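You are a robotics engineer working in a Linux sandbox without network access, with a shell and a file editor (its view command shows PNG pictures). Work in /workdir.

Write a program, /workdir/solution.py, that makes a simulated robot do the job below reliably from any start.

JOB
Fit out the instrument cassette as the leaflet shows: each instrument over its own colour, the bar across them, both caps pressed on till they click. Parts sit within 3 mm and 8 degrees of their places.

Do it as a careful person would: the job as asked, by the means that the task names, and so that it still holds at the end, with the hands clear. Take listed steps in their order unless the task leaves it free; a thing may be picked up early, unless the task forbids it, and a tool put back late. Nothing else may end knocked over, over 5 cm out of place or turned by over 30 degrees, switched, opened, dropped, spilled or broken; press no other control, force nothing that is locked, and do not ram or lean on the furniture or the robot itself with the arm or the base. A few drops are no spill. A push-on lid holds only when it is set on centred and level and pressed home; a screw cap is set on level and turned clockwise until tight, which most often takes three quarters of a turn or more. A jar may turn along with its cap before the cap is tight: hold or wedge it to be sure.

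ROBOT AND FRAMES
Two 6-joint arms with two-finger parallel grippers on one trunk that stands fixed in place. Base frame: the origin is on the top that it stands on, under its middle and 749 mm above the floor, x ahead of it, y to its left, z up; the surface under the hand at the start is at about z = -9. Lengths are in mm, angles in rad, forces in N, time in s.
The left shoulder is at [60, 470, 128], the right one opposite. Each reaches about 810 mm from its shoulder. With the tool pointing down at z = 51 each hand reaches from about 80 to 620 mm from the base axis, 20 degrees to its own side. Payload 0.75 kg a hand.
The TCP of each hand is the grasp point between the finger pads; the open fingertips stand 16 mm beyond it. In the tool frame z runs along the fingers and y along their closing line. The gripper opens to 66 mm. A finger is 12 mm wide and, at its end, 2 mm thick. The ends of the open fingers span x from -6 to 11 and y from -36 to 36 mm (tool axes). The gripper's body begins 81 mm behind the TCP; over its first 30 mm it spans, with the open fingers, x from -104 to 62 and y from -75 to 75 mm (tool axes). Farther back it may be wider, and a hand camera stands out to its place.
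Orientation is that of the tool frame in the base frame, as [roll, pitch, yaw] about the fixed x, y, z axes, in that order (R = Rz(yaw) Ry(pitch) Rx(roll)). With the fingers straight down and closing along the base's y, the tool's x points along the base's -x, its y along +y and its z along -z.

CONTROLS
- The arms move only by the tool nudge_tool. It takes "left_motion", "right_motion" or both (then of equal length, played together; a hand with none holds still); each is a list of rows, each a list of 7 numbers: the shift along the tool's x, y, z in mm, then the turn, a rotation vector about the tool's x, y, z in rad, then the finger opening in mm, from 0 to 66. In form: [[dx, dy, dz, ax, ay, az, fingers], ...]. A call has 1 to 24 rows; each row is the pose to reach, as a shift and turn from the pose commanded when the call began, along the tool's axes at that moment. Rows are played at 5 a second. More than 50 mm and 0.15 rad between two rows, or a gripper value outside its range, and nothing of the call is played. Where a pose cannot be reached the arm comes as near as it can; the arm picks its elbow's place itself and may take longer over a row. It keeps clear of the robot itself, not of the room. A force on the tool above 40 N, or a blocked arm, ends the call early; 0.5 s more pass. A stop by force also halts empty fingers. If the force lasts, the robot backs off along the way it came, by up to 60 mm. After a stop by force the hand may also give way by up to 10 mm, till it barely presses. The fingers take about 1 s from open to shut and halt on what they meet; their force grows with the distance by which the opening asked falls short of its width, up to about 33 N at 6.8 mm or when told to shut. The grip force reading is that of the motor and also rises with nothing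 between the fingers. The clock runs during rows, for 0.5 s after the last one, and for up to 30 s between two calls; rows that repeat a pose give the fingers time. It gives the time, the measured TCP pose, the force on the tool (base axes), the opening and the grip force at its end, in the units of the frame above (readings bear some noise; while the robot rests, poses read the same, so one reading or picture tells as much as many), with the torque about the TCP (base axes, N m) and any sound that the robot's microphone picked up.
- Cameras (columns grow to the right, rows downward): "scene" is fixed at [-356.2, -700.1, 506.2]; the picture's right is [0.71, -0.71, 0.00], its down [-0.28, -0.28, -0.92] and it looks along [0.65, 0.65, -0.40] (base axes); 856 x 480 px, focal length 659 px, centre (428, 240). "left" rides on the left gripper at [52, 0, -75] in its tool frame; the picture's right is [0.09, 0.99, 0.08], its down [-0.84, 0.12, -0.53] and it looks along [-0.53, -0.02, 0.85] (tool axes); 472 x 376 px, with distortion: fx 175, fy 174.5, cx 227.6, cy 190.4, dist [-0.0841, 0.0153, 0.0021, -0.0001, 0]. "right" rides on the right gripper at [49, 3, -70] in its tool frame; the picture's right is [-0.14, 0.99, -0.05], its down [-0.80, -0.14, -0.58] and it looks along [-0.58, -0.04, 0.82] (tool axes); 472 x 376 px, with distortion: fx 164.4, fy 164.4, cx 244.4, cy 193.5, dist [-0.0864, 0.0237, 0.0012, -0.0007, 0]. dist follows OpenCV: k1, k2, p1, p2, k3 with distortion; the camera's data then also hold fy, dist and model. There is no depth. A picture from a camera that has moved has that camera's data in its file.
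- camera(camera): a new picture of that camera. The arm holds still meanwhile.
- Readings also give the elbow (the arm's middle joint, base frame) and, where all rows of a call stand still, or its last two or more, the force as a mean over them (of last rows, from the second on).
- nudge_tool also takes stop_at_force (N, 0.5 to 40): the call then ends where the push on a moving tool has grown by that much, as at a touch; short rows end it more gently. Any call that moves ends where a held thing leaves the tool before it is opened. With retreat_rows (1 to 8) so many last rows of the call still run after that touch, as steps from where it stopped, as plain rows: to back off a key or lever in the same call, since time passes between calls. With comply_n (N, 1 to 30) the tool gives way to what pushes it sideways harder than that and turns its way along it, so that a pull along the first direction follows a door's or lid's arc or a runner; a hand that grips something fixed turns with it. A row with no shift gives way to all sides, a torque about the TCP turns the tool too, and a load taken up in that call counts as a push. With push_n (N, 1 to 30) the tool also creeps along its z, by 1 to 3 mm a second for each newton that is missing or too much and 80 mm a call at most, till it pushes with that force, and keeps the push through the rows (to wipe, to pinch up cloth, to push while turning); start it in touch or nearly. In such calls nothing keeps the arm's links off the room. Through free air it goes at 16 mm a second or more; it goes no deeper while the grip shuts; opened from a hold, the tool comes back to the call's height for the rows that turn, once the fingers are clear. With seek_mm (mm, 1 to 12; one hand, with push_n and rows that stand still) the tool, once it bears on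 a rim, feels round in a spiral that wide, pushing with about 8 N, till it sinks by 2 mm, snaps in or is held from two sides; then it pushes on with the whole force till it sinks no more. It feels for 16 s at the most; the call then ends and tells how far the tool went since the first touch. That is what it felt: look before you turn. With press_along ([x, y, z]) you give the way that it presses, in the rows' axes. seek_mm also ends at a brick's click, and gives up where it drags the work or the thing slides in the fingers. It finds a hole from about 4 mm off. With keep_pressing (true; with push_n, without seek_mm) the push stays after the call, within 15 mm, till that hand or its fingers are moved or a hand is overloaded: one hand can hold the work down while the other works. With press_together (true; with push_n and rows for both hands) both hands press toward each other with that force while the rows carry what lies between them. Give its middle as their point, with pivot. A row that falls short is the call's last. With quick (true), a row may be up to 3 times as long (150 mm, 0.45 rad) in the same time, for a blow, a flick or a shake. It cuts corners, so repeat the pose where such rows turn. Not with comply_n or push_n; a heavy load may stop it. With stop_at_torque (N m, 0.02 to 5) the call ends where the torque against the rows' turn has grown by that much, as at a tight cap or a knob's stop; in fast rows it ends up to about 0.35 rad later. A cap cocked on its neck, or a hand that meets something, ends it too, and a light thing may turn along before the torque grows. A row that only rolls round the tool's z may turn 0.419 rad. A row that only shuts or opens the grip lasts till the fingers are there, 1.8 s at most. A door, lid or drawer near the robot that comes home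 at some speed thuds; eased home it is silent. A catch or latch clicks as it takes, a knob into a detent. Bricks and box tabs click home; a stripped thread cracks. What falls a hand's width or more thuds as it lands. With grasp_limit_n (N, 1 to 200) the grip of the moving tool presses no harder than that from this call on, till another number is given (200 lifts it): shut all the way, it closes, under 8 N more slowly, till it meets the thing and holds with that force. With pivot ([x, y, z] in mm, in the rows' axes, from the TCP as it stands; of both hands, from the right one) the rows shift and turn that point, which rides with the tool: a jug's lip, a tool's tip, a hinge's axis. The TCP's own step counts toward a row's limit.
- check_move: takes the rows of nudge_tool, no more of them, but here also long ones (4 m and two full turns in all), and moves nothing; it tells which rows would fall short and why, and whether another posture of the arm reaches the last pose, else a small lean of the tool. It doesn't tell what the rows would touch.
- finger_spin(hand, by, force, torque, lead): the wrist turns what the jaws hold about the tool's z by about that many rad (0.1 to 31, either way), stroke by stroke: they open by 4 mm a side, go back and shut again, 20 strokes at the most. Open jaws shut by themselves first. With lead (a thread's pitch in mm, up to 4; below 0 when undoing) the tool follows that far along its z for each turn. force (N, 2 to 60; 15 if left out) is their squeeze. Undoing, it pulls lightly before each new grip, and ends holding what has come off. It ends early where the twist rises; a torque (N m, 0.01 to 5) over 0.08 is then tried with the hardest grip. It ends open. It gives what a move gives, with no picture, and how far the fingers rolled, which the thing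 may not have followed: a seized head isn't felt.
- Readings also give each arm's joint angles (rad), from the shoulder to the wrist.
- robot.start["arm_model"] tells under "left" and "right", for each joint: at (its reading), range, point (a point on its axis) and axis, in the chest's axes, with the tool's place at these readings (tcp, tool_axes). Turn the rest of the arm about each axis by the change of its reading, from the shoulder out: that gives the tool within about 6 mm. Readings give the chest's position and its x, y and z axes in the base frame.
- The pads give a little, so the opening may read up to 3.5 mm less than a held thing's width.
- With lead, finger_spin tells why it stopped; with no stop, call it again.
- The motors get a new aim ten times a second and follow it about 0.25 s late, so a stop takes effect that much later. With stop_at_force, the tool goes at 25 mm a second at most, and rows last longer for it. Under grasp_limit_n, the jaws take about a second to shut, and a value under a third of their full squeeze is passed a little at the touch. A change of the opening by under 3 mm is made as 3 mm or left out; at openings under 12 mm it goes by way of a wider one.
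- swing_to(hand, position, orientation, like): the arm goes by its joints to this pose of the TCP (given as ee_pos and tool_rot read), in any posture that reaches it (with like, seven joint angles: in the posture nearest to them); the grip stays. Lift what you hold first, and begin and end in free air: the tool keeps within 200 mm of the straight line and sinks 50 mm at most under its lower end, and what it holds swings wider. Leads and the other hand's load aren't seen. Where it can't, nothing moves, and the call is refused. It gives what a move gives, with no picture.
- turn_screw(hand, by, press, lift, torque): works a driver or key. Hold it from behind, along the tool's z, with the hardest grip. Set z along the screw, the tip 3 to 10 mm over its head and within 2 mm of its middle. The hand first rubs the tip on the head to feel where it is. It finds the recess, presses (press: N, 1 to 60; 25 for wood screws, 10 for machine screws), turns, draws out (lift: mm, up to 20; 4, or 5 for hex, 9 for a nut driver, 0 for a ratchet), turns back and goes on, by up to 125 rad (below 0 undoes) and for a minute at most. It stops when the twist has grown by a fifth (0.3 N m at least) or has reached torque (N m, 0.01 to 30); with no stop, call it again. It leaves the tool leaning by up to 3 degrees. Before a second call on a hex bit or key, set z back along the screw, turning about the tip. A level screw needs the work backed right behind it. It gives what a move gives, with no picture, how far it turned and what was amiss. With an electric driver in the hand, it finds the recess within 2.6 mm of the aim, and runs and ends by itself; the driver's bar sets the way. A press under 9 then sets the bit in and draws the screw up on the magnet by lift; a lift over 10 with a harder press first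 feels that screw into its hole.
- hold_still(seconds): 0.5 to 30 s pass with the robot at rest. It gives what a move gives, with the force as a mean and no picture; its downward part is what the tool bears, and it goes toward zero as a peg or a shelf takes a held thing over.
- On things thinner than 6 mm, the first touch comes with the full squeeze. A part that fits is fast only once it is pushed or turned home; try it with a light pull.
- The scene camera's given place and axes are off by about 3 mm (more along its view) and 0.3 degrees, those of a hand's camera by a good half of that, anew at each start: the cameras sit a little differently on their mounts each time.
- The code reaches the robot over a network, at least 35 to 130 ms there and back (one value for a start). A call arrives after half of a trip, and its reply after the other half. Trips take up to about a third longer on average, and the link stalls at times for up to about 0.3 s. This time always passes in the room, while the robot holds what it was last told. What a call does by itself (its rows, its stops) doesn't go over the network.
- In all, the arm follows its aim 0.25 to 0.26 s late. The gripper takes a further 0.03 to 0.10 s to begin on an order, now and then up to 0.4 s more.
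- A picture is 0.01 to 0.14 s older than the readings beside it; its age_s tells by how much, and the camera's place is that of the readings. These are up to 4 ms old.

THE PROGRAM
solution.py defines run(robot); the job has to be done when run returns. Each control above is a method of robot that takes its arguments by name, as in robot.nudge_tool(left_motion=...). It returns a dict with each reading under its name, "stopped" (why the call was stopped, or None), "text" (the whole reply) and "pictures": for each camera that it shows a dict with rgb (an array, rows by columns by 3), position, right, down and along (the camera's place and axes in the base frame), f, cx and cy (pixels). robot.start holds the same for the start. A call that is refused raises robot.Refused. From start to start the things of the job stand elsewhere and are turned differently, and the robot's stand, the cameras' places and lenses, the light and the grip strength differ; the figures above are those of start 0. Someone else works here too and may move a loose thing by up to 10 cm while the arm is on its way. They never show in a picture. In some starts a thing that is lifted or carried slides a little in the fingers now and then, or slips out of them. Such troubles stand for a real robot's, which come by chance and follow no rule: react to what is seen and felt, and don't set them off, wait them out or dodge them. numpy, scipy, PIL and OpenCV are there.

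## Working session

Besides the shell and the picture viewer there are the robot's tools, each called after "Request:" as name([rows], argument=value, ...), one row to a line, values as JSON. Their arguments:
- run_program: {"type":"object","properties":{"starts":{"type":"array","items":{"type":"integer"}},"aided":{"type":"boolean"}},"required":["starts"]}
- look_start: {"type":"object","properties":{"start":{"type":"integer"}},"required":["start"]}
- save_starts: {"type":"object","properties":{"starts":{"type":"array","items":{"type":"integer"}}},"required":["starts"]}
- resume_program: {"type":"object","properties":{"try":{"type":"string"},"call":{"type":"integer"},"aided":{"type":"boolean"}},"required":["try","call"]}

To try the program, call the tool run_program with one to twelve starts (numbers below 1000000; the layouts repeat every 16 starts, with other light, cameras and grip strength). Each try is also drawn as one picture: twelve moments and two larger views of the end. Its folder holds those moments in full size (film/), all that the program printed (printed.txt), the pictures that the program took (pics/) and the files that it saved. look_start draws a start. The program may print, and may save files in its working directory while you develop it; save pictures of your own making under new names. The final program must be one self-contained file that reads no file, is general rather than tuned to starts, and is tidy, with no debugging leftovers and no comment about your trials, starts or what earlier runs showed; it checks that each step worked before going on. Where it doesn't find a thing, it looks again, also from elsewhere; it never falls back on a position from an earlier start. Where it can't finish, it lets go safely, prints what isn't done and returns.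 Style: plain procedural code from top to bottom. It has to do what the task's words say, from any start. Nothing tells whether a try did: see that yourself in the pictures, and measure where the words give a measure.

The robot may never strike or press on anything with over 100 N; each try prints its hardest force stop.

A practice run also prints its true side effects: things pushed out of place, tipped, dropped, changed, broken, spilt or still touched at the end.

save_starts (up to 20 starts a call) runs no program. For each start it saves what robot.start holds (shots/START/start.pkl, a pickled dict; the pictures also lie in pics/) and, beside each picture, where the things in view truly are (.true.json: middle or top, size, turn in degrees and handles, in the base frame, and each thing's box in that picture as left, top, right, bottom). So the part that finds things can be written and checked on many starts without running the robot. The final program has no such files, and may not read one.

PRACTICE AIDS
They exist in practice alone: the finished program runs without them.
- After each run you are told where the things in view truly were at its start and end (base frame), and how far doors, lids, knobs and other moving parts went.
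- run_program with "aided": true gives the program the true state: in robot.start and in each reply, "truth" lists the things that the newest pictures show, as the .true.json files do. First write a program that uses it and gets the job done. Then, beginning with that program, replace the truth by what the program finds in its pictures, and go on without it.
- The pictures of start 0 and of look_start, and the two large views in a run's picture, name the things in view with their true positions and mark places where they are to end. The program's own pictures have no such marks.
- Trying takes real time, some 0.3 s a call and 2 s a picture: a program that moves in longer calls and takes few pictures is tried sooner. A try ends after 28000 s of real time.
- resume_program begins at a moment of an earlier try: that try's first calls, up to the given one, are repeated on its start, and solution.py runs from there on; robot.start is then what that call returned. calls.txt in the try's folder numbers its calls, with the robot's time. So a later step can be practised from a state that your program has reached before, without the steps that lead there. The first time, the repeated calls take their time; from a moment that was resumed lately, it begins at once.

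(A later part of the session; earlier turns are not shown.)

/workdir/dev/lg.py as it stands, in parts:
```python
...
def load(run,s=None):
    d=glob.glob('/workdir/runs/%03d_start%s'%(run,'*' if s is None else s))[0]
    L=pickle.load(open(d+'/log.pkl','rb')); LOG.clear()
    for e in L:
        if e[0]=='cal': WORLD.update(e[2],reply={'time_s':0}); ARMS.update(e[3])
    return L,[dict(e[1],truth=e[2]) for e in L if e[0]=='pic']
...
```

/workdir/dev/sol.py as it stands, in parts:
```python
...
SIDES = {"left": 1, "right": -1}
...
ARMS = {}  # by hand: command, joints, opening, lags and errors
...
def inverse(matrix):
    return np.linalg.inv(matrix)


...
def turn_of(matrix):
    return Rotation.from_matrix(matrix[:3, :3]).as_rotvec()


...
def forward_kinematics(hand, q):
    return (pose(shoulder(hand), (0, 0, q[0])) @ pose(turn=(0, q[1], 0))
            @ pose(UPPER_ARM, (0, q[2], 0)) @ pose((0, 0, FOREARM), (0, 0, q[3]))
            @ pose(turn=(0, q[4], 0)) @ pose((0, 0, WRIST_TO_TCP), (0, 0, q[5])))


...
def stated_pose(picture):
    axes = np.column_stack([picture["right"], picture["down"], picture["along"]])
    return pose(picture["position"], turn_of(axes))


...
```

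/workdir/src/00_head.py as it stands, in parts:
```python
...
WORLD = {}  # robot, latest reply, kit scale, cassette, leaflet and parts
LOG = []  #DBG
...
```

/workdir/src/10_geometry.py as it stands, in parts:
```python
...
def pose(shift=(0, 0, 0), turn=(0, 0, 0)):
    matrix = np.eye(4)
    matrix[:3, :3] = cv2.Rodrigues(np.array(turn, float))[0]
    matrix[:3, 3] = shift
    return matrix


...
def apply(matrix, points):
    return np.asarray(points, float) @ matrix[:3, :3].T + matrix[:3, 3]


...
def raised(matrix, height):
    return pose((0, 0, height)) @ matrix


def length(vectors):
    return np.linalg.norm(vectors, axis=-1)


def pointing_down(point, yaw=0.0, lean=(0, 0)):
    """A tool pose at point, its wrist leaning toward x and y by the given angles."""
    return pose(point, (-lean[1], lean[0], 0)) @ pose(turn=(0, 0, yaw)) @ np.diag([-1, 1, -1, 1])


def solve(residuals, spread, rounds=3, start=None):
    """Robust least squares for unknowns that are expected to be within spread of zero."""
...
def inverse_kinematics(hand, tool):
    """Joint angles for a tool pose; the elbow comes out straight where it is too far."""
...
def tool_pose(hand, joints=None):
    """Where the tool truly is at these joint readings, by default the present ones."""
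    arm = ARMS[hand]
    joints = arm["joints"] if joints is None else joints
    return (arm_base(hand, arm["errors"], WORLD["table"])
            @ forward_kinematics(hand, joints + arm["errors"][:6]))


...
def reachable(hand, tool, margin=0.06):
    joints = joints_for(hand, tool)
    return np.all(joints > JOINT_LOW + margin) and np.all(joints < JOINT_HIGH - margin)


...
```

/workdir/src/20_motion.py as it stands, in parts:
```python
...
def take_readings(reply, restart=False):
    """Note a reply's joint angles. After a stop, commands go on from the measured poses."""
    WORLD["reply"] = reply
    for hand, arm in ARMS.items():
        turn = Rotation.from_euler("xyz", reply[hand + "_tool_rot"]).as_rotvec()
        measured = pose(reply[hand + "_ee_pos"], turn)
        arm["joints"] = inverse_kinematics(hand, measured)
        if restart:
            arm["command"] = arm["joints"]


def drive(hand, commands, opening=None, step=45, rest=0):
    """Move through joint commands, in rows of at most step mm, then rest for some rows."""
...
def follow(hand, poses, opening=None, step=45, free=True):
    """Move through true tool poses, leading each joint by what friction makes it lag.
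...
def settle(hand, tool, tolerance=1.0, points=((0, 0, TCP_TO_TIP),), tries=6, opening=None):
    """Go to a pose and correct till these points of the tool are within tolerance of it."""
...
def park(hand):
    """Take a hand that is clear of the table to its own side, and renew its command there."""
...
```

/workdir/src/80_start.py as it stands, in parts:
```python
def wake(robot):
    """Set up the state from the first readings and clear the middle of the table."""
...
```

```bash
cd /workdir && ls runs/013_start0 runs/014_start3 | head -30 && cat runs/014_start3/notes.txt | sed -E 's/\(array.*\]\), ([0-9]+)\) \[np.int64\(([0-9]+)\)\]/n\2/; s/ +/ /g; s/\[ /[/g; s/ \]/]/g' | sed -n '/==== comb/,/==== orange/p' | cut -c1-140 | head -70; cat dev/fits.py
```

```text
runs/013_start0:
calls.txt
film
film.png
log.pkl
notes.txt
pics
printed.txt
solution.py

runs/014_start3:
calls.txt
film
film.png
log.pkl
notes.txt
pics
printed.txt
solution.py
146 ==== comb
146 refused right hand would fall short: row 6 (row 6: the arm would meet the robot's body; short by 37.0 mm and 0.0 rad; no clear posture r
146 refused right hand would fall short: row 5, 6 (row 5: joint 6 at its end (1 is at the shoulder); short by 5.0 mm and 0.698 rad; another 
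146 refused right hand would fall short: row 5, 6 (row 5: joint 6 at its end (1 is at the shoulder); short by 10.0 mm and 1.204 rad; another
146 refused right hand would fall short: row 5, 6 (row 5: joint 6 at its end (1 is at the shoulder); short by 5.0 mm and 0.681 rad; another 
154 spot comb 0.96@353,-366
154 over 36 [1.04 -0.11 -0.78] 0.99
154 plan right 1.29 [-68.61 0. 25.62] [0.17 0. -0.99] [-0.99 0. -0.17]
157 settle 1 [0.53 -0.02 -0.49]
157 both [0.09 -0.12 1.06] 0.99
157 near 37 [0.24 -0.23 1.04] 0.47 0.99
158 settle 1 [0.03 0.45 0.88]
160 settle 2 [0.08 -0.46 -0.34]
162 grip 12.6 13.49 32.8 [0.09 -0.72 0.73]
164 held 38 [0. 0.15 0.5 2.86 1.15 -2.97 -0.11] 0.96
168 cassette 39 n234 [-0.04 -0.02 0.23] [0.21 -0.24 0.28]
168 held 39 [-0.18 0.38 0.03 -0.25 4.11 -0.55 0.28] 0.89
174 settle 7 [0.02 0.33 1.03 0.35 0.32 1.21]
174 cassette 40 n176 [-0.21 -0.14 0.21] [0.08 0.94 0.25]
174 held 40 [0.1 -0.13 0.01 -0.12 0.65 0.33 0.2] 0.88
180 settle 8 [1.96 2.15 0.77 2.06 2.14 1.6]
180 cassette 41 n163 [0.17 0.1 -0.29] [-0.08 -0.78 -0.47]
180 held 41 [-0.05 -0.47 0.01 0.48 -1.04 0.44 -0.18] 0.92
182 lower 2.07 [1.04 -1.9 7.09] [15.4 24.5 -0.5] None
184 lower -2 [0.92 -2.07 7.16] [-0.1 -0.8 11.5] None
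189 cassette 42 n329 [0.18 -0.25 -0.14] [1.73 0.01 0.55]
189 check 42 [3.32 -1.1 -9.07 -44.97 -26.28 10.11 1.02] 0.79
189 ==== comb
189 refused right hand would fall short: row 6 (row 6: the arm would meet the robot's body; short by 36.0 mm and 0.0 rad; no clear posture r
193 spot comb 0.98@175,-316
193 over 43 [0.37 -0.66 -0.82] 0.99
193 refused right hand would fall short: row 6 (row 6: the arm would meet the robot's body; short by 35.0 mm and 0.0 rad; no clear posture r
193 plan right 0.75 [65.91 0. 25.] [0. 0. -1.] [1. -0. 0.]
197 settle 1 [0.88 -1.17 2.67]
197 both [-0.03 0.08 0.26] 0.99
197 near 44 [-0.05 0.14 0.26] -1. 0.99
198 settle 1 [0.83 0.03 2.04]
200 settle 3 [-1.16 -1.12 -0.38]
202 grip 12.6 13.49 33. [-1.22 1.08 0.39]
204 held 45 [0.46 -0.63 -0.09 2.99 8.89 3.89 0.02] 0.97
208 cassette 46 n232 [0.07 0.65 0.21] [-0.41 0.23 -0.76]
208 held 46 [0.11 0.21 -0.07 -0. -7.2 -0.75 0.21] 0.93
211 settle 3 [0.54 -0.4 -1.9 -0.09 -0.38 -2.36]
211 cassette 47 n205 [-0.28 -0.08 0.15] [-1.15 -0.38 0.45]
211 held 47 [-0.13 0.25 -0.07 -0.42 6.15 2.74 0.38] 0.93
218 settle 8 [-1.08 0.14 -1.35 -0.71 0.13 -1.14]
218 cassette 48 n205 [-0.05 -0.43 -0.07] [0.16 0.47 0.62]
218 held 48 [0.02 0.02 -0.1 -0.01 0.85 -0.79 0.35] 0.88
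220 lower 2.07 [0.39 0.07 0.43] [1.8 3.1 4.4] None
220 lower -2 [0.47 0.34 -0.66] [-10.2 -17.5 3.9] None
226 cassette 49 n316 [0.04 0.03 -0.58] [0.59 0.23 -0.22]
226 check 49 [0.03 -0.18 -0.4 18.54 1.14 -1.24 0.2] 0.95
226 ==== red
233 spot red 0.97@318,377
233 way red [0.49 10.49]
233 over 50 [-0.01 -0.33 -0.38] 0.98
233 plan left 1.59 [18.71 0. 17.62] [-0.17 0. -0.99] [-0.99 0. 0.17]
236 settle 1 [1.08 -0.45 0.32]
236 both [0.28 -0.04 1.55] 0.98
236 near 51 [0.4 -0.05 1.55] 13.62 0.97
238 settle 1 [1.19 -0.5 1.26]
240 settle 3 [2.48 -1.59 8.42]
242 SETBACK the left arm stopped: stopped in row 1 (left hand): the force on the tool passed its limit at 50 N (the readings are from after 
298 spot red 0.97@321,383
298 way red [3.94 13.53]
298 spot orange 0.90@355,546 0.03@180,-138 0.02@162,-140
298 way orange [0.9 14.88]
298 spot yellow 0.96@273,314
298 way yellow [22.51 5.28]
298 spot green 0.97@313,430
from lg import *
# usage: fits.py run start size cols filter...   (filter: kind, stage or picture id)
L,P=load(int(sys.argv[1]),sys.argv[2]); n,cols=int(sys.argv[3]),int(sys.argv[4]); F=sys.argv[5:]; P={p['id']:p for p in P}; ims=[]
for e in L:
    if e[0]=='fit' and (not F or any(all(t in (e[2].split()[0],e[4],str(e[1])) for t in f.split('+')) for f in F)):
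        p=P[e[1]]; p=dict(p,rgb=np.clip(p['rgb']*(140/np.median(p['rgb'][:220])),0,255).astype(np.uint8))
        ims.append(label(overlay(p,e[2],e[3],n,pad=25),'%d %s %s'%(e[1],e[2],e[4])))
show(ims,cols)
```

View /workdir/start0/pics/000_scene.png

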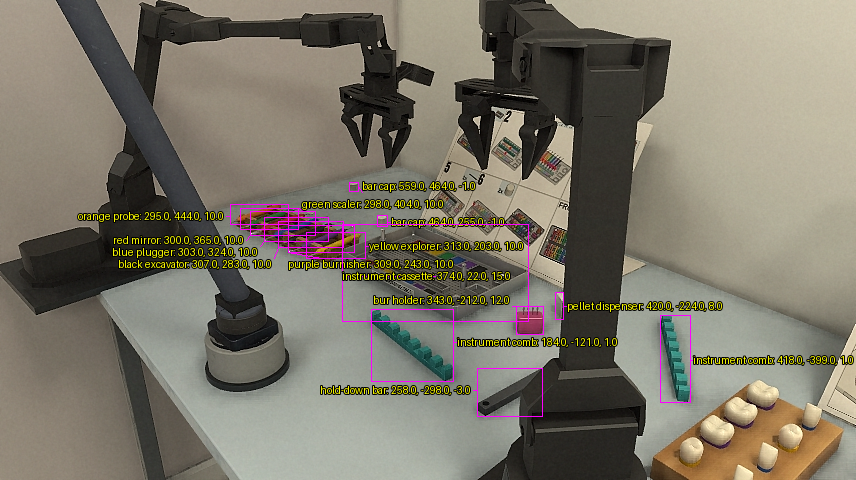

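```bash
cd /workdir && cat dev/d6.py; ls runs | tail -4; sed -n '/^def work/,$p' runs/015*/solution.py | head -40; cat > dev/e1.py <<'E'
from lg import *
L,P=load(15)
M=[e for e in L if e[0]=='move']
print(len(M))
for a,b in list(zip(M,M[1:]))[4:44]:
    print(b[1][0],np.round(1000*(b[2]-a[2]),1),np.round(1000*(b[3]-a[3]),1),np.round(1000*(b[2]-b[3]),1))
E
cd dev && python3 e1.py | head -50
```

```text
from lg import *
ims=[]
for s in (3,6):
    L,P=load(14,s); P={p['id']:p for p in P}
    for k in ('dispenser','bur holder','pot'):
        F=[e for e in L if e[0]=='fit' and e[2]==k and e[4]=='held']
        for e in (F[0],F[2]):
            p=P[e[1]]; p=dict(p,rgb=np.clip(p['rgb']*(150/np.median(p['rgb'][:220])),0,255).astype(np.uint8))
            ims.append(label(overlay(p,e[2],e[3],270,pad=30),'%d %s'%(e[1],e[2])))
show(ims,6)
013_start0
014_start3
014_start6
015_start3Traceback (most recent call last):
  File "/workdir/dev/e1.py", line 2, in <module>
    L,P=load(15)
        ~~~~^^^^
  File "/workdir/dev/lg.py", line 10, in load
    L=pickle.load(open(d+'/log.pkl','rb')); LOG.clear()
                  ~~~~^^^^^^^^^^^^^^^^^^^
FileNotFoundError: [Errno 2] No such file or directory: '/workdir/runs/015_start3/log.pkl'
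```

```bash
cd /workdir && ls runs/015_start3; tail -40 runs/015_start3/solution.py; head -c 1500 runs/015_start3/printed.txt
```

```text
calls.txt
film
film.png
pics
printed.txt
solution.py
    grey = (light > 0.6 * np.percentile(light, 80)) & (np.ptp(pixels, axis=1) < 0.4 * light)
    pixels, light = (pixels[grey], light[grey]) if grey.any() else (pixels, light)
    return rgb / (np.median(pixels / light[:, None], axis=0) * np.median(light))


def wake(robot):
    """Set up the state from the first readings and clear the middle of the table."""
    WORLD.clear()
    WORLD.update(robot=robot, table=-5.0, scale=1.0,
                 cassette=pose((340, 50, FLOOR_HEIGHT), (0, 0, -np.pi / 2)))
    for hand in SIDES:
        ARMS[hand] = {"opening": WIDE_OPEN, "lag": JOINT_LAG.copy(), "errors": 0 * ARM_ERRORS}
    take_readings(robot.start, restart=True)
    for hand, arm in ARMS.items():
        tool = forward_kinematics(hand, arm["joints"])
        arm["mount"] = inverse(tool) @ stated_pose(robot.start["pictures"][hand])
    for hand in SIDES:
        park(hand)


def run(robot):
    wake(robot); h='left'; arm=ARMS[h]
    follow(h,[pointing_down((350,100,120))]); R={}
    def go(name,dq,n,rest=0,rows=1):
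        out=[]
        for i in range(n):
            c=arm['command']; drive(h,[c+np.array(dq)/1000*(k+1)/rows for k in range(rows)],rest=rest); out.append(arm['joints']-arm['command'])
        out=1000*np.array(out); R[name]=out
        print(name,'mean',out[n//3:].mean(0).round(1),'sd',out[n//3:].std(0).round(1))
    go('zero',[0]*6,6)
    go('3',[3]*6,15)
    go('0.3',[.3]*6,24)
    go('1',[1]*6,18)
    go('zero',[0]*6,6)
    go('3 rest',[3]*6,15,rest=4)
    go('3 slow',[3]*6,15,rows=8)
    go('q0 only',[3,0,0,0,0,0],12)
    go('q5 only',[0,0,0,0,0,3],12)
    go('-3',[-3]*6,36)
    print(R['0.3'][:,[0,2,5]].T.round(0).astype(int)); print(R['1'][:,[0,2,5]].T.round(0).astype(int))
zero mean [0.6 7.3 7.8 1.3 2.6 1.7] sd [0. 0. 0. 0. 0. 0.]
3 mean [-2.5  4.4 -0.6 -1.3 -4.2 -2.8] sd [1.  0.9 2.2 2.3 1.8 2.6]
0.3 mean [-1.4  6.3  1.2 -0.6 -1.  -2.1] sd [0.7 1.1 1.2 1.8 3.  1. ]
1 mean [-1.2  7.4 -2.3 -1.6 -1.2 -4.3] sd [0.6 1.4 1.6 1.7 2.  1.2]
zero mean [-1.1  5.2 -3.4 -2.6 -2.4 -6. ] sd [0. 0. 0. 0. 0. 0.]
3 rest mean [-2.6  7.9 -5.6 -2.2 -1.9 -3.6] sd [0.9 2.5 2.6 2.2 2.1 2. ]
3 slow mean [ -9.6  -6.6 -11.4 -10.7  -4.5  -0.3] sd [5.3 7.5 7.3 6.1 1.3 2.8]
q0 only mean [-25.4 -19.  -18.  -23.1   2.3  17.1] sd [3.  1.  0.5 0.4 3.9 2.7]
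q5 only mean [-23.4 -17.8 -18.3 -24.4   5.9  10. ] sd [1.  0.3 0.2 0.7 0.1 4.4]
-3 mean [ 3.  44.4  3.7  6.   5.7  2.4] sd [2.8 9.1 2.9 2.5 1.6 2.7]
[[-2  0 -1 -1 -1  0  0 -1 -1 -1 -1 -2 -1 -1 -1 -1 -1 -1 -1 -2 -3 -3 -2 -2]
 [ 4  3  2  2  2  2  1  2 -1 -1 -1  3  3  2  2  2  2  1  1  2  1  1  1 -1]
 [-1 -1 -2 -2 -2 -1 -1 -1 -1 -2 -2 -3 -1 -1 -1 -1 -2 -1 -1 -3 -3 -4 -3 -4]]
[[-2  0 -1 -2 -2 -1 -1  0 -1 -1 -1 -1 -1 -1 -2 -2 -2 -1]
 [ 0  0 -3 -3 -3 -5 -5 -2  0 -1 -2 -3 -2  0 -2 -3 -5 -4]
 [-4 -1 -3 -4 -5 -3 -3 -2 -3 -5 -4 -3 -5 -5 -6 -5 -5 -6]]
```

```bash
cd /workdir && cat > dev/e1.py <<'E'
from lg import *
L,P=load(14,3)
M=[e for e in L if e[0]=='move']
print(len(M))
for h in SIDES:
    Q=np.array([e[3] for e in M if e[1]==h]); J=np.array([e[4][h+'_joint angles'] for e in M if e[1]==h])
    per=np.arange(0.6,5,0.0005)/1000
    for j in range(6):
        s=abs(np.exp(2j*np.pi*np.unique(Q[:,j].round(5))[:,None]/per).mean(0)); print(h,j,per[s.argmax()]*1000,s.max().round(2),end=' | ')
    print()
n=0
for a,b in zip(M,M[1:]):
    if a[1]==b[1] and 172<b[4]['time_s']<181 or 209<b[4]['time_s']<219:
        print(b[1][0],np.round(1000*(b[2]-a[2]),1),np.round(1000*(b[3]-a[3]),1),np.round(1000*(b[2]-b[3]),1), b[4][b[1]+'_force'])
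E
cd dev && python3 e1.py | head -50
```

```text
482
left 0 2.0294999999998424 0.2 | left 1 4.85849999999953 0.17 | left 2 0.8004999999999779 0.16 | left 3 3.1929999999997145 0.17 | left 4 4.2009999999996035 0.17 | left 5 2.726999999999766 0.19 | 
right 0 0.6529999999999941 0.19 | right 1 1.0329999999999524 0.23 | right 2 1.2834999999999246 0.21 | right 3 1.6459999999998849 0.18 | right 4 0.9029999999999666 0.22 | right 5 2.460999999999795 0.22 | 
r [ 6.7 55.3 20.9 -2.4 11.9 -0.2] [ 2.2  7.3  6.2 -2.   8.3  0.5] [ 0.9 -7.1  2.4  0.4  0.1 -0.1] [-0.2, -0.1, 3.6]
r [ -1.  -54.2  -0.6  -0.4 -11.3   0.9] [ 1.   4.3 -5.3  0.5  3.8 -0.1] [ -1.1 -65.6   7.1  -0.4 -15.    0.9] [2.4, 2.7, -6.8]
r [-5.3 -3.4  0.4 -0.5 -3.6  1. ] [-2.  -8.7  1.1 -0.8 -7.6  2.9] [ -4.4 -60.4   6.4  -0.1 -11.1  -1. ] [9.8, 14.6, -3.9]
r [  0.4  59.5  14.1   0.6 -18.8  -6.7] [ -0.8   7.7  20.2   0.7 -24.1  -4.5] [-3.2 -8.5  0.3 -0.2 -5.8 -3.2] [1.1, 3.2, 4.7]
r [  5.9 -55.9 -20.   -0.1  13.6   0.5] [  3.5 -13.5   0.6  -1.9   3.1   0.9] [ -0.8 -51.  -20.4   1.5   4.7  -3.6] [0.4, -0.1, -7.6]
r [-5.9 54.3 -1.6  3.   0.4 -0.4] [-3.7  6.8 -5.8  2.8  4.5 -3.7] [ -3.   -3.4 -16.1   1.7   0.6  -0.4] [-14.3, -19.5, -2.2]
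r [  5.1   1.   20.2  -2.5 -12.8   2.9] [  0.9  -0.3  18.5   0.2 -18.2  -0.1] [  1.2  -2.1 -14.5  -0.9   6.1   2.6] [-4.2, -6.9, 1.1]
r [  0.5   1.1 -19.8  -0.4  12.5   1.2] [  0.5   1.8 -11.1  -1.4  10.9   1.4] [  1.1  -2.8 -23.1   0.1   7.7   2.4] [-14.2, -19.7, -1.0]
r [-0.1  0.4 -2.1  0.2  1.1  0.7] [  0.4   2.8 -10.8  -0.2   7.9   0.8] [  0.7  -5.2 -14.4   0.5   0.9   2.2] [-15.2, -19.8, -1.6]
r [ -0.4 -53.2  16.6   0.4  -8.7   0.4] [ 0.9 -5.3  6.1 -0.  -4.4  1. ] [ -0.7 -53.1  -3.8   0.8  -3.4   1.6] [16.4, 24.2, -2.1]
r [ -4.6  52.5 -15.    0.4  -0.3   0.1] [ -1.8  11.6 -19.1  -0.    3.8   0.7] [ -3.5 -12.2   0.3   1.2  -7.6   1.1] [-14.3, -20.2, -2.4]
r [  -3.9   27.4  122.5   -4.6 -140.3    0.7] [  -0.9   38.3   94.4   -2.2 -129.     4.3] [ -0.7 -11.4   3.8   0.8  -6.6  -1. ] [1.5, 3.4, 4.8]
r [ -0.4 -57.1   1.1   0.4  -0.7  -4.4] [ -0.  -21.6  24.4  -0.5 -15.5  -4.6] [ -1.1 -46.9 -19.5   1.6   8.2  -0.9] [13.3, 26.0, -0.9]
r [ -0.4  51.2 -20.2   0.9  10.9   4.2] [-0.6  3.1 -7.2  0.6  1.2  4.2] [ -0.8   1.3 -32.5   1.9  17.9  -0.9] [-11.1, -22.1, -1.5]
r [ -0.9   1.8  33.9   4.3 -34.6  -9.2] [ -0.5   7.9  11.4   1.6 -18.6  -7. ] [ -1.2  -4.8 -10.    4.6   1.9  -3. ] [2.3, 4.0, 4.2]
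r [ -0.8 -50.  -19.9   0.7  15.2  -0.5] [-0.5 -3.  -8.7  5.1  8.6  0.4] [ -1.5 -51.8 -21.2   0.2   8.4  -3.9] [4.2, 7.9, -5.9]
r [-0.3 -0.4 17.6 -2.8 -0.6 -0.6] [ 0.1 -0.3 -2.4 -4.1  6.2  0.5] [ -1.8 -51.9  -1.2   1.6   1.6  -5. ] [10.9, 20.1, -1.7]
r [ -0.4  -0.8   1.6   1.7 -11.8  -0.8] [-3.  -0.5  3.8  6.3 -2.4 -3.8] [  0.8 -52.3  -3.4  -3.   -7.7  -2. ] [6.7, 12.0, -4.1]
r [ 4.4 -0.3  0.8 -1.3 -1.5  4.7] [  0.6  -4.1   8.9  -4.  -12.5  -0.5] [  4.6 -48.5 -11.4  -0.3   3.3   3.2] [13.6, 25.7, -2.0]
r [  0.7  49.9 -19.2  -0.4  13.7   0.7] [  1.1  11.7 -21.8   0.9  15.1   0.5] [  4.2 -10.2  -8.9  -1.6   1.8   3.3] [-10.3, -21.7, -1.3]
r [  0.9 -49.1  18.7  -0.7 -10.8   0.5] [ 1.3  0.8  0.3 -1.4 -0.6 -0.5] [  3.8 -60.1   9.5  -1.   -8.4   4.3] [13.0, 25.4, -2.2]
r [-0.4 -3.4  4.7 -0.7 -2.2  0.7] [ 0.7 -7.1 14.5 -0.  -7.4  0.9] [  2.8 -56.3  -0.3  -1.7  -3.2   4.1] [13.7, 25.9, -1.5]
```

```bash
cd /workdir && cat > dev/e1.py <<'E'
from lg import *
L,P=load(14,3)
last={}; D=[];E=[]
for e in L:
    if e[0]=='move': last[e[1]]=e
    if e[0]=='swing': last.pop(e[1],None)
    if e[0]=='pic' and e[1]['hand'] in last:
        m=last[e[1]['hand']]; D.append(e[1]['joints']-m[3]); J=np.array(m[4][m[1]+'_joint angles']); E.append((m[1],J,m[3],m[4][m[1]+'_ee_pos'],m[4][m[1]+'_tool_rot']))
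D=1000*np.array(D); print(D.mean(0),D.std(0))
for e in E[40:43]: print(e[0],e[1].tolist(),e[2].round(4).tolist(),e[3],e[4])
for h in SIDES:
    J=np.array([e[1] for e in E if e[0]==h]); Q=np.array([e[2] for e in E if e[0]==h])
    A=np.c_[J,np.ones(len(J))]; c=np.linalg.lstsq(A,Q,rcond=None)[0]; print(1000*(A@c-Q).std(0))
E
cd dev && python3 e1.py | head -50
```

```text
[-0.23  0.42 -0.69  0.3   0.88  0.01] [0.9  1.25 2.   1.43 2.01 1.48]
right [1.009, 0.749, 0.0, 0.677, 0.04, 1.58, -0.534] [1.0091, 0.7506, 0.6741, 0.0408, 1.5806, -0.5329] [357.8, 18.5, 152.8] [-3.107, 0.138, -1.594]
right [1.0, -0.534, 0.0, 2.32, -0.049, 1.37, -2.183] [1.0011, -0.5328, 2.3196, -0.049, 1.3706, -2.1817] [169.9, -316.2, 152.9] [3.101, -0.03, 0.052]
right [0.728, -0.183, 0.0, 2.417, -0.049, 0.915, -2.456] [0.7283, -0.183, 2.4173, -0.0493, 0.9139, -2.4548] [243.6, -316.7, 49.5] [3.107, -0.019, 0.072]
[0.71 0.75 1.06 0.91 1.06 1.12]
[0.62 0.71 1.29 0.81 1.33 0.85]
```

```bash
cd /workdir && cat > dev/e1.py <<'E'
from lg import *
L,P=load(14,3)
print({k:v for k,v in P[40].items() if k in('position','right','down','along','age_s')})
M=[e for e in L if e[0]=='move']
J=lambda m:np.array(m[4][m[1]+'_joint angles'])[[0,1,3,4,5,6]]
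D=np.array([(J(b)-J(a))-(b[3]-a[3]) for a,b in zip(M,M[1:]) if a[1]==b[1] and abs(b[3]-a[3]).max()<0.05])*1000
print(len(D),D.std(0)/2**.5)
D=np.array([J(m)-m[3] for m in M])*1000; print(D.mean(0),D.std(0))
D=[];
for m in M:
    h=m[1]; d=inverse(forward_kinematics(h,J(m)))@forward_kinematics(h,m[3]); D.append(np.r_[d[:3,3],1000*turn_of(d)])
print('pose vs J',np.mean(D,0),np.std(D,0))
last={}; D=[];E=[]
for e in L:
    if e[0]=='move': last[e[1]]=e
    if e[0]=='swing': last.pop(e[1],None)
    if e[0]=='pic' and e[1]['hand'] in last:
        h=e[1]['hand']; m=last[h]
        d=inverse(forward_kinematics(h,J(m)))@stated_pose(e[1]); d2=inverse(forward_kinematics(h,m[3]))@stated_pose(e[1]); d=d@inverse(ARMS[h]['mount']); d2=d2@inverse(ARMS[h]['mount'])
        D.append(np.r_[SIDES[h],d[:3,3],1000*turn_of(d),d2[:3,3],1000*turn_of(d2)])
D=np.array(D)
for s in (1,-1): print('cam vs J | pose',D[D[:,0]==s,1:].mean(0),D[D[:,0]==s,1:].std(0),1.48*np.median(abs(D[D[:,0]==s,1:]-np.median(D[D[:,0]==s,1:],0)),0),sep='\n')
E
cd dev && python3 e1.py | head -50
```

```text
{'position': array([380.2, -44.7, 103. ]), 'right': array([-0.99,  0.1 , -0.07]), 'down': array([0.01, 0.67, 0.74]), 'along': array([ 0.12,  0.73, -0.67]), 'age_s': 0.042}
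254 [2.56 0.78 1.17 4.51 1.14 6.22]
[834.98  -0.09   0.01 -66.91   0.45  96.38] [ 858.31    0.89    1.23  292.49    1.28 1674.64]
pose vs J [  94.65 -130.01  -13.25 -101.09   -0.68 -204.6 ] [ 273.52  359.81   92.6   306.9     1.17 1192.52]
cam vs J | pose
[  71.74 -187.71   -1.9  -130.6     0.03  -44.07   -0.02   -0.16   -0.08   -1.37    0.66    0.64]
[ 278.94  467.59  108.85  381.64    1.63 1350.76    0.14    0.15    0.17    0.86    0.88    0.7 ]
[ 67.81 360.11  16.52 218.26   1.19 880.22   0.17   0.14   0.13   0.87   0.95   0.6 ]
cam vs J | pose
[-0.3   0.07  0.1  -0.42 -2.18  0.68 -0.19  0.14  0.05 -0.53 -1.32 -0.24]
[0.26 0.28 0.36 1.02 1.04 0.8  0.15 0.19 0.18 0.93 0.98 0.63]
[0.31 0.31 0.35 1.07 1.06 0.85 0.14 0.19 0.16 0.89 0.94 0.76]
```

```bash
cd /workdir && cat > dev/e1.py <<'E'
from lg import *
def J(m): 
    s=-SIDES[m[1]]; return np.array(m[4][m[1]+'_joint angles'])[[0,1,3,4,5,6]]*(s,1,1,s,1,s)
for r,s in ((13,0),(14,3),(14,6)):
    L,P=load(r,s); M=[e for e in L if e[0]=='move']
    for h in SIDES:
        D=np.array([J(m)-m[3] for m in M if m[1]==h])*1000; print(r,s,h,'J-Q',D.mean(0),D.std(0))
        X=[(J(b)-J(a),b[2]-J(b),J(b),b[2]-a[2]) for a,b in zip(M,M[1:]) if a[1]==b[1]==h and abs(J(b)-J(a)).max()<0.3 and b[4][h+'_ee_pos'][2]>45 and not b[4]['stopped']]
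        d,l,q,c=map(np.array,zip(*X))
        for j in range(6):
            o=[]
            for w in (-1,1):
                k=(d[:,j]*w>0.006)&(c[:,j]*w>0.006); o.append('%3d %s'%(k.sum(),np.percentile(1000*l[k,j],(10,50,90)).round(0).astype(int)) if k.sum()>2 else '')
            print('   ',j,*o,end=';')
        print()
E
cd dev && python3 e1.py | head -50
```

```text
13 0 left J-Q [-0.02 -0.19  0.14  0.16  0.54  0.98] [0.72 0.83 0.97 1.15 1.08 1.04]
    0    3 [1 5 6];    1   4 [-48 -46 -36]   3 [-16  -7   0];    2   5 [-18 -13  -8]   3 [-5 10 15];    3  ;    4   4 [-12  -5  -1]   4 [-1  3  7];    5  ;
13 0 right J-Q [-0.05  0.07 -0.22 -0.17  0.31 -0.7 ] [0.75 0.85 0.91 1.47 1.33 1.23]
    0   3 [-3 -2 -1] ;    1   4 [-35 -32 -29] ;    2   3 [-27 -15  -9] ;    3  ;    4   3 [-4 -3 -3] ;    5   3 [-3  0  4] ;
14 3 left J-Q [-0.02 -0.07  0.02 -0.05  0.49  0.8 ] [0.7  0.87 1.1  1.05 1.09 1.14]
    0   9 [-7 -1  3]  12 [-2  1  4];    1  25 [-48 -40 -25]  29 [-4  2 13];    2  26 [-20 -12  -8]  33 [-2  2 10];    3  10 [-7 -1  3]   6 [-4  0  3];    4  44 [-18  -6  -1]  25 [-3  4 10];    5  22 [-8 -3  5]  21 [-5  1  8];
14 3 right J-Q [ 0.03 -0.12  0.   -0.03  0.4  -0.69] [0.7  0.91 1.4  1.02 1.51 1.12]
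    0   8 [-4 -2  1]   7 [-2  1  4];    1  27 [-53 -42 -27]  15 [-12  -1   6];    2  22 [-26 -13  -7]  25 [-4  0  8];    3   4 [-10   0   2]   3 [-3 -1  3];    4  25 [-8 -4  0]  22 [-1  6 11];    5  13 [-7 -1  2]  12 [-2  4  8];
14 6 left J-Q [ 0.02 -0.07  0.16 -0.41  0.25  1.03] [0.75 0.82 1.04 0.96 1.24 1.13]
    0   9 [-3 -1  5]  10 [-4  1  6];    1  30 [-49 -38 -30]  24 [-5 -1  8];    2  33 [-23 -15  -7]  27 [-2  3  9];    3   9 [-5 -2  3]   6 [-2  1  4];    4  35 [-19 -10  -3]  31 [ 0  3 12];    5  15 [-9 -3  1]  20 [-5  3  9];
14 6 right J-Q [-0.   -0.05 -0.02  0.09  0.38 -0.68] [0.78 0.91 1.45 1.04 1.58 1.21]
    0  10 [-5 -2  2]   6 [1 3 6];    1  25 [-50 -44 -35]  17 [-8 -4 -1];    2  25 [-24 -16  -4]  26 [-5  3 11];    3  11 [-7 -2  1]   5 [1 4 6];    4  24 [-11  -6   4]  23 [-4  6 11];    5  12 [-3 -1  3]  17 [ 1  5 10];
```

```bash
cd /workdir && cat src/00_head.py src/10_geometry.py src/20_motion.py src/30_camera.py src/80_start.py > solution.py && cat >> solution.py <<'E'
def run(robot):
    wake(robot); h='right'; arm=ARMS[h]
    follow(h,[pointing_down((360,-30,190),1.57)]); R={}
    def go(name,dq,n,rest=0,rows=1):
        out=[]
        for i in range(n):
            c=arm['command']; drive(h,[c+np.array(dq)/1000*(k+1)/rows for k in range(rows)],rest=rest)
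            out.append([arm['command'],np.array(WORLD['reply'][h+'_joint angles'])[[0,1,3,4,5,6]],arm['joints']])
        R[name]=np.array(out)
    v=np.array([1,1,1,1,-1,1.])
    go('+1',v,40); go('-1',-v,80)
    go('+3',3*v,34); go('-3',-3*v,34)
    go('+3s',3*v,34,rows=5); go('-3s',-3*v,34,rows=5)
    go('+10',10*v,14); go('-10',-10*v,14)
    go('+10s',10*v,14,rows=8); go('-10s',-10*v,14,rows=8)
    pickle.dump(R,open('R.pkl','wb'))
E
```

```text
(no output)
```

Request:
run_program(starts=[3], aided=true)

```text
start 3: the program ran to its end; ended at 349 s after 317 calls; force stops 0; side effects: none; picture: runs/016_start3/film.png
truly, at the start (base frame, mm): instrument comb middle [351.0, -366.0, 9.0], turned -177.0 degrees; instrument comb middle [175.0, -315.0, 9.0], turned 2.0 degrees; red mirror middle [318.0, 378.0, 17.0], turned -112.0 degrees; orange probe middle [350.0, 540.0, 18.0], turned -109.0 degrees; yellow explorer middle [270.0, 309.0, 18.0], turned 71.0 degrees; green scaler middle [309.0, 424.0, 18.0], turned -109.0 degrees; blue plugger middle [336.0, 502.0, 18.0], turned -109.0 degrees; purple burnisher middle [322.0, 464.0, 18.0], turned -109.0 degrees; black excavator middle [282.0, 347.0, 18.0], turned -109.0 degrees; dappen pot middle [176.0, -133.0, 15.0], turned 163.0 degrees; bur holder middle [165.0, -204.0, 19.0], turned 17.0 degrees; pellet dispenser middle [393.0, -183.0, 15.0], turned 41.0 degrees; hold-down bar middle [390.0, -278.0, 4.0], turned -11.0 degrees; bar cap middle [497.0, 35.0, 6.0], turned -37.0 degrees; bar cap middle [225.0, 218.0, 6.0], turned -88.0 degrees; instrument cassette middle [358.0, 60.0, 22.0], turned -92.0 degrees
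truly, at the end (base frame, mm): instrument comb middle [351.0, -366.0, 9.0], turned -177.0 degrees; instrument comb middle [175.0, -315.0, 9.0], turned 2.0 degrees; red mirror middle [318.0, 378.0, 17.0], turned -112.0 degrees; orange probe middle [350.0, 540.0, 18.0], turned -109.0 degrees; yellow explorer middle [270.0, 309.0, 18.0], turned 71.0 degrees; green scaler middle [309.0, 424.0, 18.0], turned -109.0 degrees; blue plugger middle [336.0, 502.0, 18.0], turned -109.0 degrees; purple burnisher middle [322.0, 464.0, 18.0], turned -109.0 degrees; black excavator middle [282.0, 347.0, 18.0], turned -109.0 degrees; dappen pot middle [176.0, -133.0, 15.0], turned 163.0 degrees; bur holder middle [165.0, -204.0, 19.0], turned 17.0 degrees; pellet dispenser middle [393.0, -183.0, 15.0], turned 41.0 degrees; hold-down bar middle [390.0, -278.0, 4.0], turned -11.0 degrees; bar cap middle [497.0, 35.0, 6.0], turned -37.0 degrees; bar cap middle [225.0, 218.0, 6.0], turned -88.0 degrees; instrument rest middle [309.0, 424.0, 11.0], turned -109.0 degrees
```

```bash
cd /workdir && cat > dev/plot.py <<'E'
import numpy as np,cv2
def plot(series,w=1400,h=140,marks=(),step=5):
    im=np.full((h,w,3),255,np.uint8); lo=min(np.min(s) for s in series)-1; hi=max(np.max(s) for s in series)+1; n=len(series[0])
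    Y=lambda v:int(h-1-(v-lo)/(hi-lo)*(h-1))
    for g in np.arange(np.ceil(lo/step)*step,hi,step): cv2.line(im,(0,Y(g)),(w,Y(g)),(220,220,220) if g else (150,150,150)); cv2.putText(im,'%g'%g,(0,Y(g)+4),0,.35,(0,0,0))
    for m in marks: cv2.line(im,(int(m/n*w),0),(int(m/n*w),h),(0,160,0))
    for s,c in zip(series,[(200,0,0),(0,0,220),(0,150,0)]): cv2.polylines(im,[np.int32([(i/n*w,Y(v)) for i,v in enumerate(s)])],False,c,1,cv2.LINE_AA)
    im[-1]=0
    return im
E
cat > dev/e1.py <<'E'
from lg import *; from plot import plot
R=pickle.load(open('/workdir/runs/016_start3/R.pkl','rb')); A=1000*np.vstack(list(R.values())); marks=np.cumsum([len(v) for v in R.values()]); print(list(R))
cv2.imwrite('/workdir/v/a.png',np.vstack([plot([A[:,0,j]-A[:,1,j],A[:,0,j]-A[:,2,j]],marks=marks,h=220 if j in(1,2) else 130) for j in range(6)]))
E
cd dev && rm -f ../v/a.png && python3 e1.py | head -50
```

```text
['+1', '-1', '+3', '-3', '+3s', '-3s', '+10', '-10', '+10s', '-10s']
```

View /workdir/v/a.png

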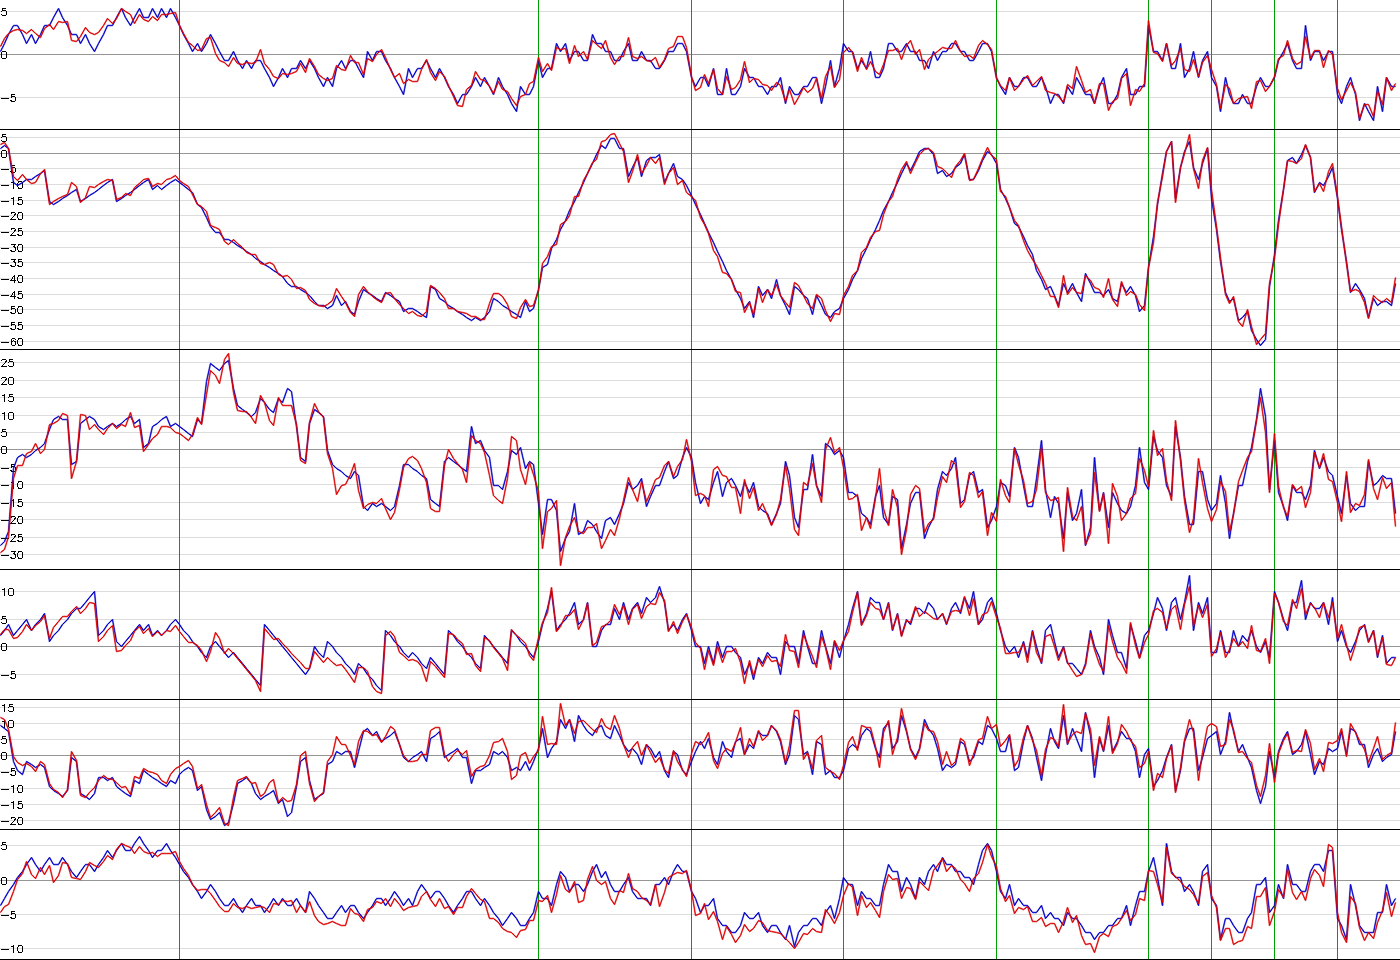

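```bash
cd /workdir && python3 - <<'E'
import re
f='src/20_motion.py'; s=open(f).read()
s=s.replace('''        measured = pose(reply[hand + "_ee_pos"], turn)
        arm["joints"] = inverse_kinematics(hand, measured)
''','''        to_tool, mirror = inverse(pose(reply[hand + "_ee_pos"], turn)), -SIDES[hand]
        joints = np.delete(reply[hand + "_joint angles"], 2) * (mirror, 1, 1, mirror, 1, mirror)

        def misfit(x):
            miss = to_tool @ forward_kinematics(hand, joints + x)
            return np.r_[miss[:3, 3] / 0.12, turn_of(miss) / 0.0009]

        arm["joints"] = joints + solve(misfit, [0.0007] * 6, rounds=2)
''')
open(f,'w').write(s)
E
cat src/00_head.py src/10_geometry.py src/20_motion.py src/30_camera.py src/80_start.py > solution.py && cat >> solution.py <<'E'
def needed(hand,tool,points):
    q=ARMS[hand]['joints']
    return solve(lambda x:((apply(tool_pose(hand,q+x),points)-apply(tool,points))*(2,2,1)).ravel(),[.1,.1,1e-9,1e-9,.1,.02],2)
def lateral(hand,tool,points):
    x=needed(hand,tool,points)*[0,1,0,0,0,0]
    return apply(tool_pose(hand,ARMS[hand]['joints']+x),points)-apply(tool,points)
def run(robot):
    wake(robot); rng=np.random.default_rng(1); R=[]
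    for h,side in SIDES.items():
        n=0
        while n<9:
            T=pointing_down((rng.uniform(310,400),rng.uniform(-40,130),75),rng.uniform(-3,3))@pose(turn=(0,rng.choice([0,.17,-.17,.33]),0))
            if not reachable(h,T,.15) or not reachable(h,raised(T,40),.08): continue
            n+=1; P=apply(inverse(T),T[:3,3]+np.outer([-60,120],T[:3,0]*(1,1,0))-(0,0,25))
            for v in (0,1,2):
                follow(h,[raised(T,40)]); follow(h,[raised(T,18)]); settle(h,raised(T,9),1.5,P,3)
                if v==0:
                    for i in range(8):
                        follow(h,[raised(T,3)]); m=apply(tool_pose(h),P)-apply(T,P)
                        if length(m[:,:2]).max()<.5: break
                    follow(h,[raised(T,-2)],step=8,free=False); e=apply(tool_pose(h),P)-apply(T,P)
                else:
                    follow(h,[raised(T,5)]); arm=ARMS[h]
                    if v==2:
                        q=arm['joints']; c=arm['command'].copy(); c[1]=q[1]+arm['lag'][:,1].mean()*.6*(np.sin(q[1]+.2)+np.sin(q[1]+q[2])); c[2]=q[2]+arm['lag'][:,2].mean(); drive(h,[c])
                    for i in range(10):
                        m=lateral(h,T,P)
                        if length(m[:,:2]).max()<.4: break
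                        follow(h,[tool_pose(h,arm['joints']+needed(h,T,P)*[1,0,0,0,1,1])])
                    m=lateral(h,T,P); m[:,2]=(apply(tool_pose(h),P)-apply(T,P))[:,2]
                    follow(h,[tool_pose(h,arm['joints']+needed(h,raised(T,-2),P)*[0,1,0,0,0,0])],step=8,free=False)
                    e=lateral(h,T,P); e[:,2]=(apply(tool_pose(h),P)-apply(T,P))[:,2]
                R.append((v,i,length(m[:,:2]).max(),m[:,2].mean(),length(e[:,:2]).max(),e[:,2].mean(),abs(np.diff(e[:,2])[0])))
        follow(h,[raised(T,40)]); park(h)
    R=np.array(R); pickle.dump(LOG,open('log.pkl','wb')); np.set_printoptions(precision=1,suppress=True)
    for v in (0,1,2): print(v,*np.percentile(R[R[:,0]==v,1:],(10,50,90),axis=0).T)
E
```

```text
(no output)
```

Request:
run_program(starts=[3], aided=true)

```text
start 3: the program ran to its end; ended at 656 s after 648 calls; force stops 0; side effects: none; picture: runs/017_start3/film.png
truly, at the start (base frame, mm): instrument comb middle [351.0, -366.0, 9.0], turned -177.0 degrees; instrument comb middle [175.0, -315.0, 9.0], turned 2.0 degrees; red mirror middle [318.0, 378.0, 17.0], turned -112.0 degrees; orange probe middle [350.0, 540.0, 18.0], turned -109.0 degrees; yellow explorer middle [270.0, 309.0, 18.0], turned 71.0 degrees; green scaler middle [309.0, 424.0, 18.0], turned -109.0 degrees; blue plugger middle [336.0, 502.0, 18.0], turned -109.0 degrees; purple burnisher middle [322.0, 464.0, 18.0], turned -109.0 degrees; black excavator middle [282.0, 347.0, 18.0], turned -109.0 degrees; dappen pot middle [176.0, -133.0, 15.0], turned 163.0 degrees; bur holder middle [165.0, -204.0, 19.0], turned 17.0 degrees; pellet dispenser middle [393.0, -183.0, 15.0], turned 41.0 degrees; hold-down bar middle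 [390.0, -278.0, 4.0], turned -11.0 degrees; bar cap middle [497.0, 35.0, 6.0], turned -37.0 degrees; bar cap middle [225.0, 218.0, 6.0], turned -88.0 degrees; instrument cassette middle [358.0, 60.0, 22.0], turned -92.0 degrees
truly, at the end (base frame, mm): instrument comb middle [351.0, -366.0, 9.0], turned -177.0 degrees; instrument comb middle [175.0, -315.0, 9.0], turned 2.0 degrees; red mirror middle [318.0, 378.0, 17.0], turned -112.0 degrees; orange probe middle [350.0, 540.0, 18.0], turned -109.0 degrees; yellow explorer middle [270.0, 309.0, 18.0], turned 71.0 degrees; green scaler middle [309.0, 424.0, 18.0], turned -109.0 degrees; blue plugger middle [336.0, 502.0, 18.0], turned -109.0 degrees; purple burnisher middle [322.0, 464.0, 18.0], turned -109.0 degrees; black excavator middle [282.0, 347.0, 18.0], turned -109.0 degrees; dappen pot middle [176.0, -133.0, 15.0], turned 163.0 degrees; bur holder middle [165.0, -204.0, 19.0], turned 17.0 degrees; pellet dispenser middle [393.0, -183.0, 15.0], turned 41.0 degrees; hold-down bar middle [390.0, -278.0, 4.0], turned -11.0 degrees; bar cap middle [497.0, 35.0, 6.0], turned -37.0 degrees; bar cap middle [225.0, 218.0, 6.0], turned -88.0 degrees; instrument rest middle [309.0, 424.0, 11.0], turned -109.0 degrees
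0 [0.7 5.5 7. ] [0.3 0.5 2. ] [1.7 3.  4.6] [0.7 1.2 1.8] [-3.9 -2.7 -0.4] [0.  0.4 0.7]
1 [0.7 8.  9. ] [0.3 0.4 0.7] [0.2 2.4 5.4] [0.5 1.  1.6] [-4.1 -2.  -1. ] [0.3 0.7 2. ]
2 [1.7 8.  9. ] [0.3 0.4 1. ] [0.8 4.  6. ] [0.7 1.6 2.5] [-4.2 -1.7 -0.8] [0.4 0.9 3. ]
```

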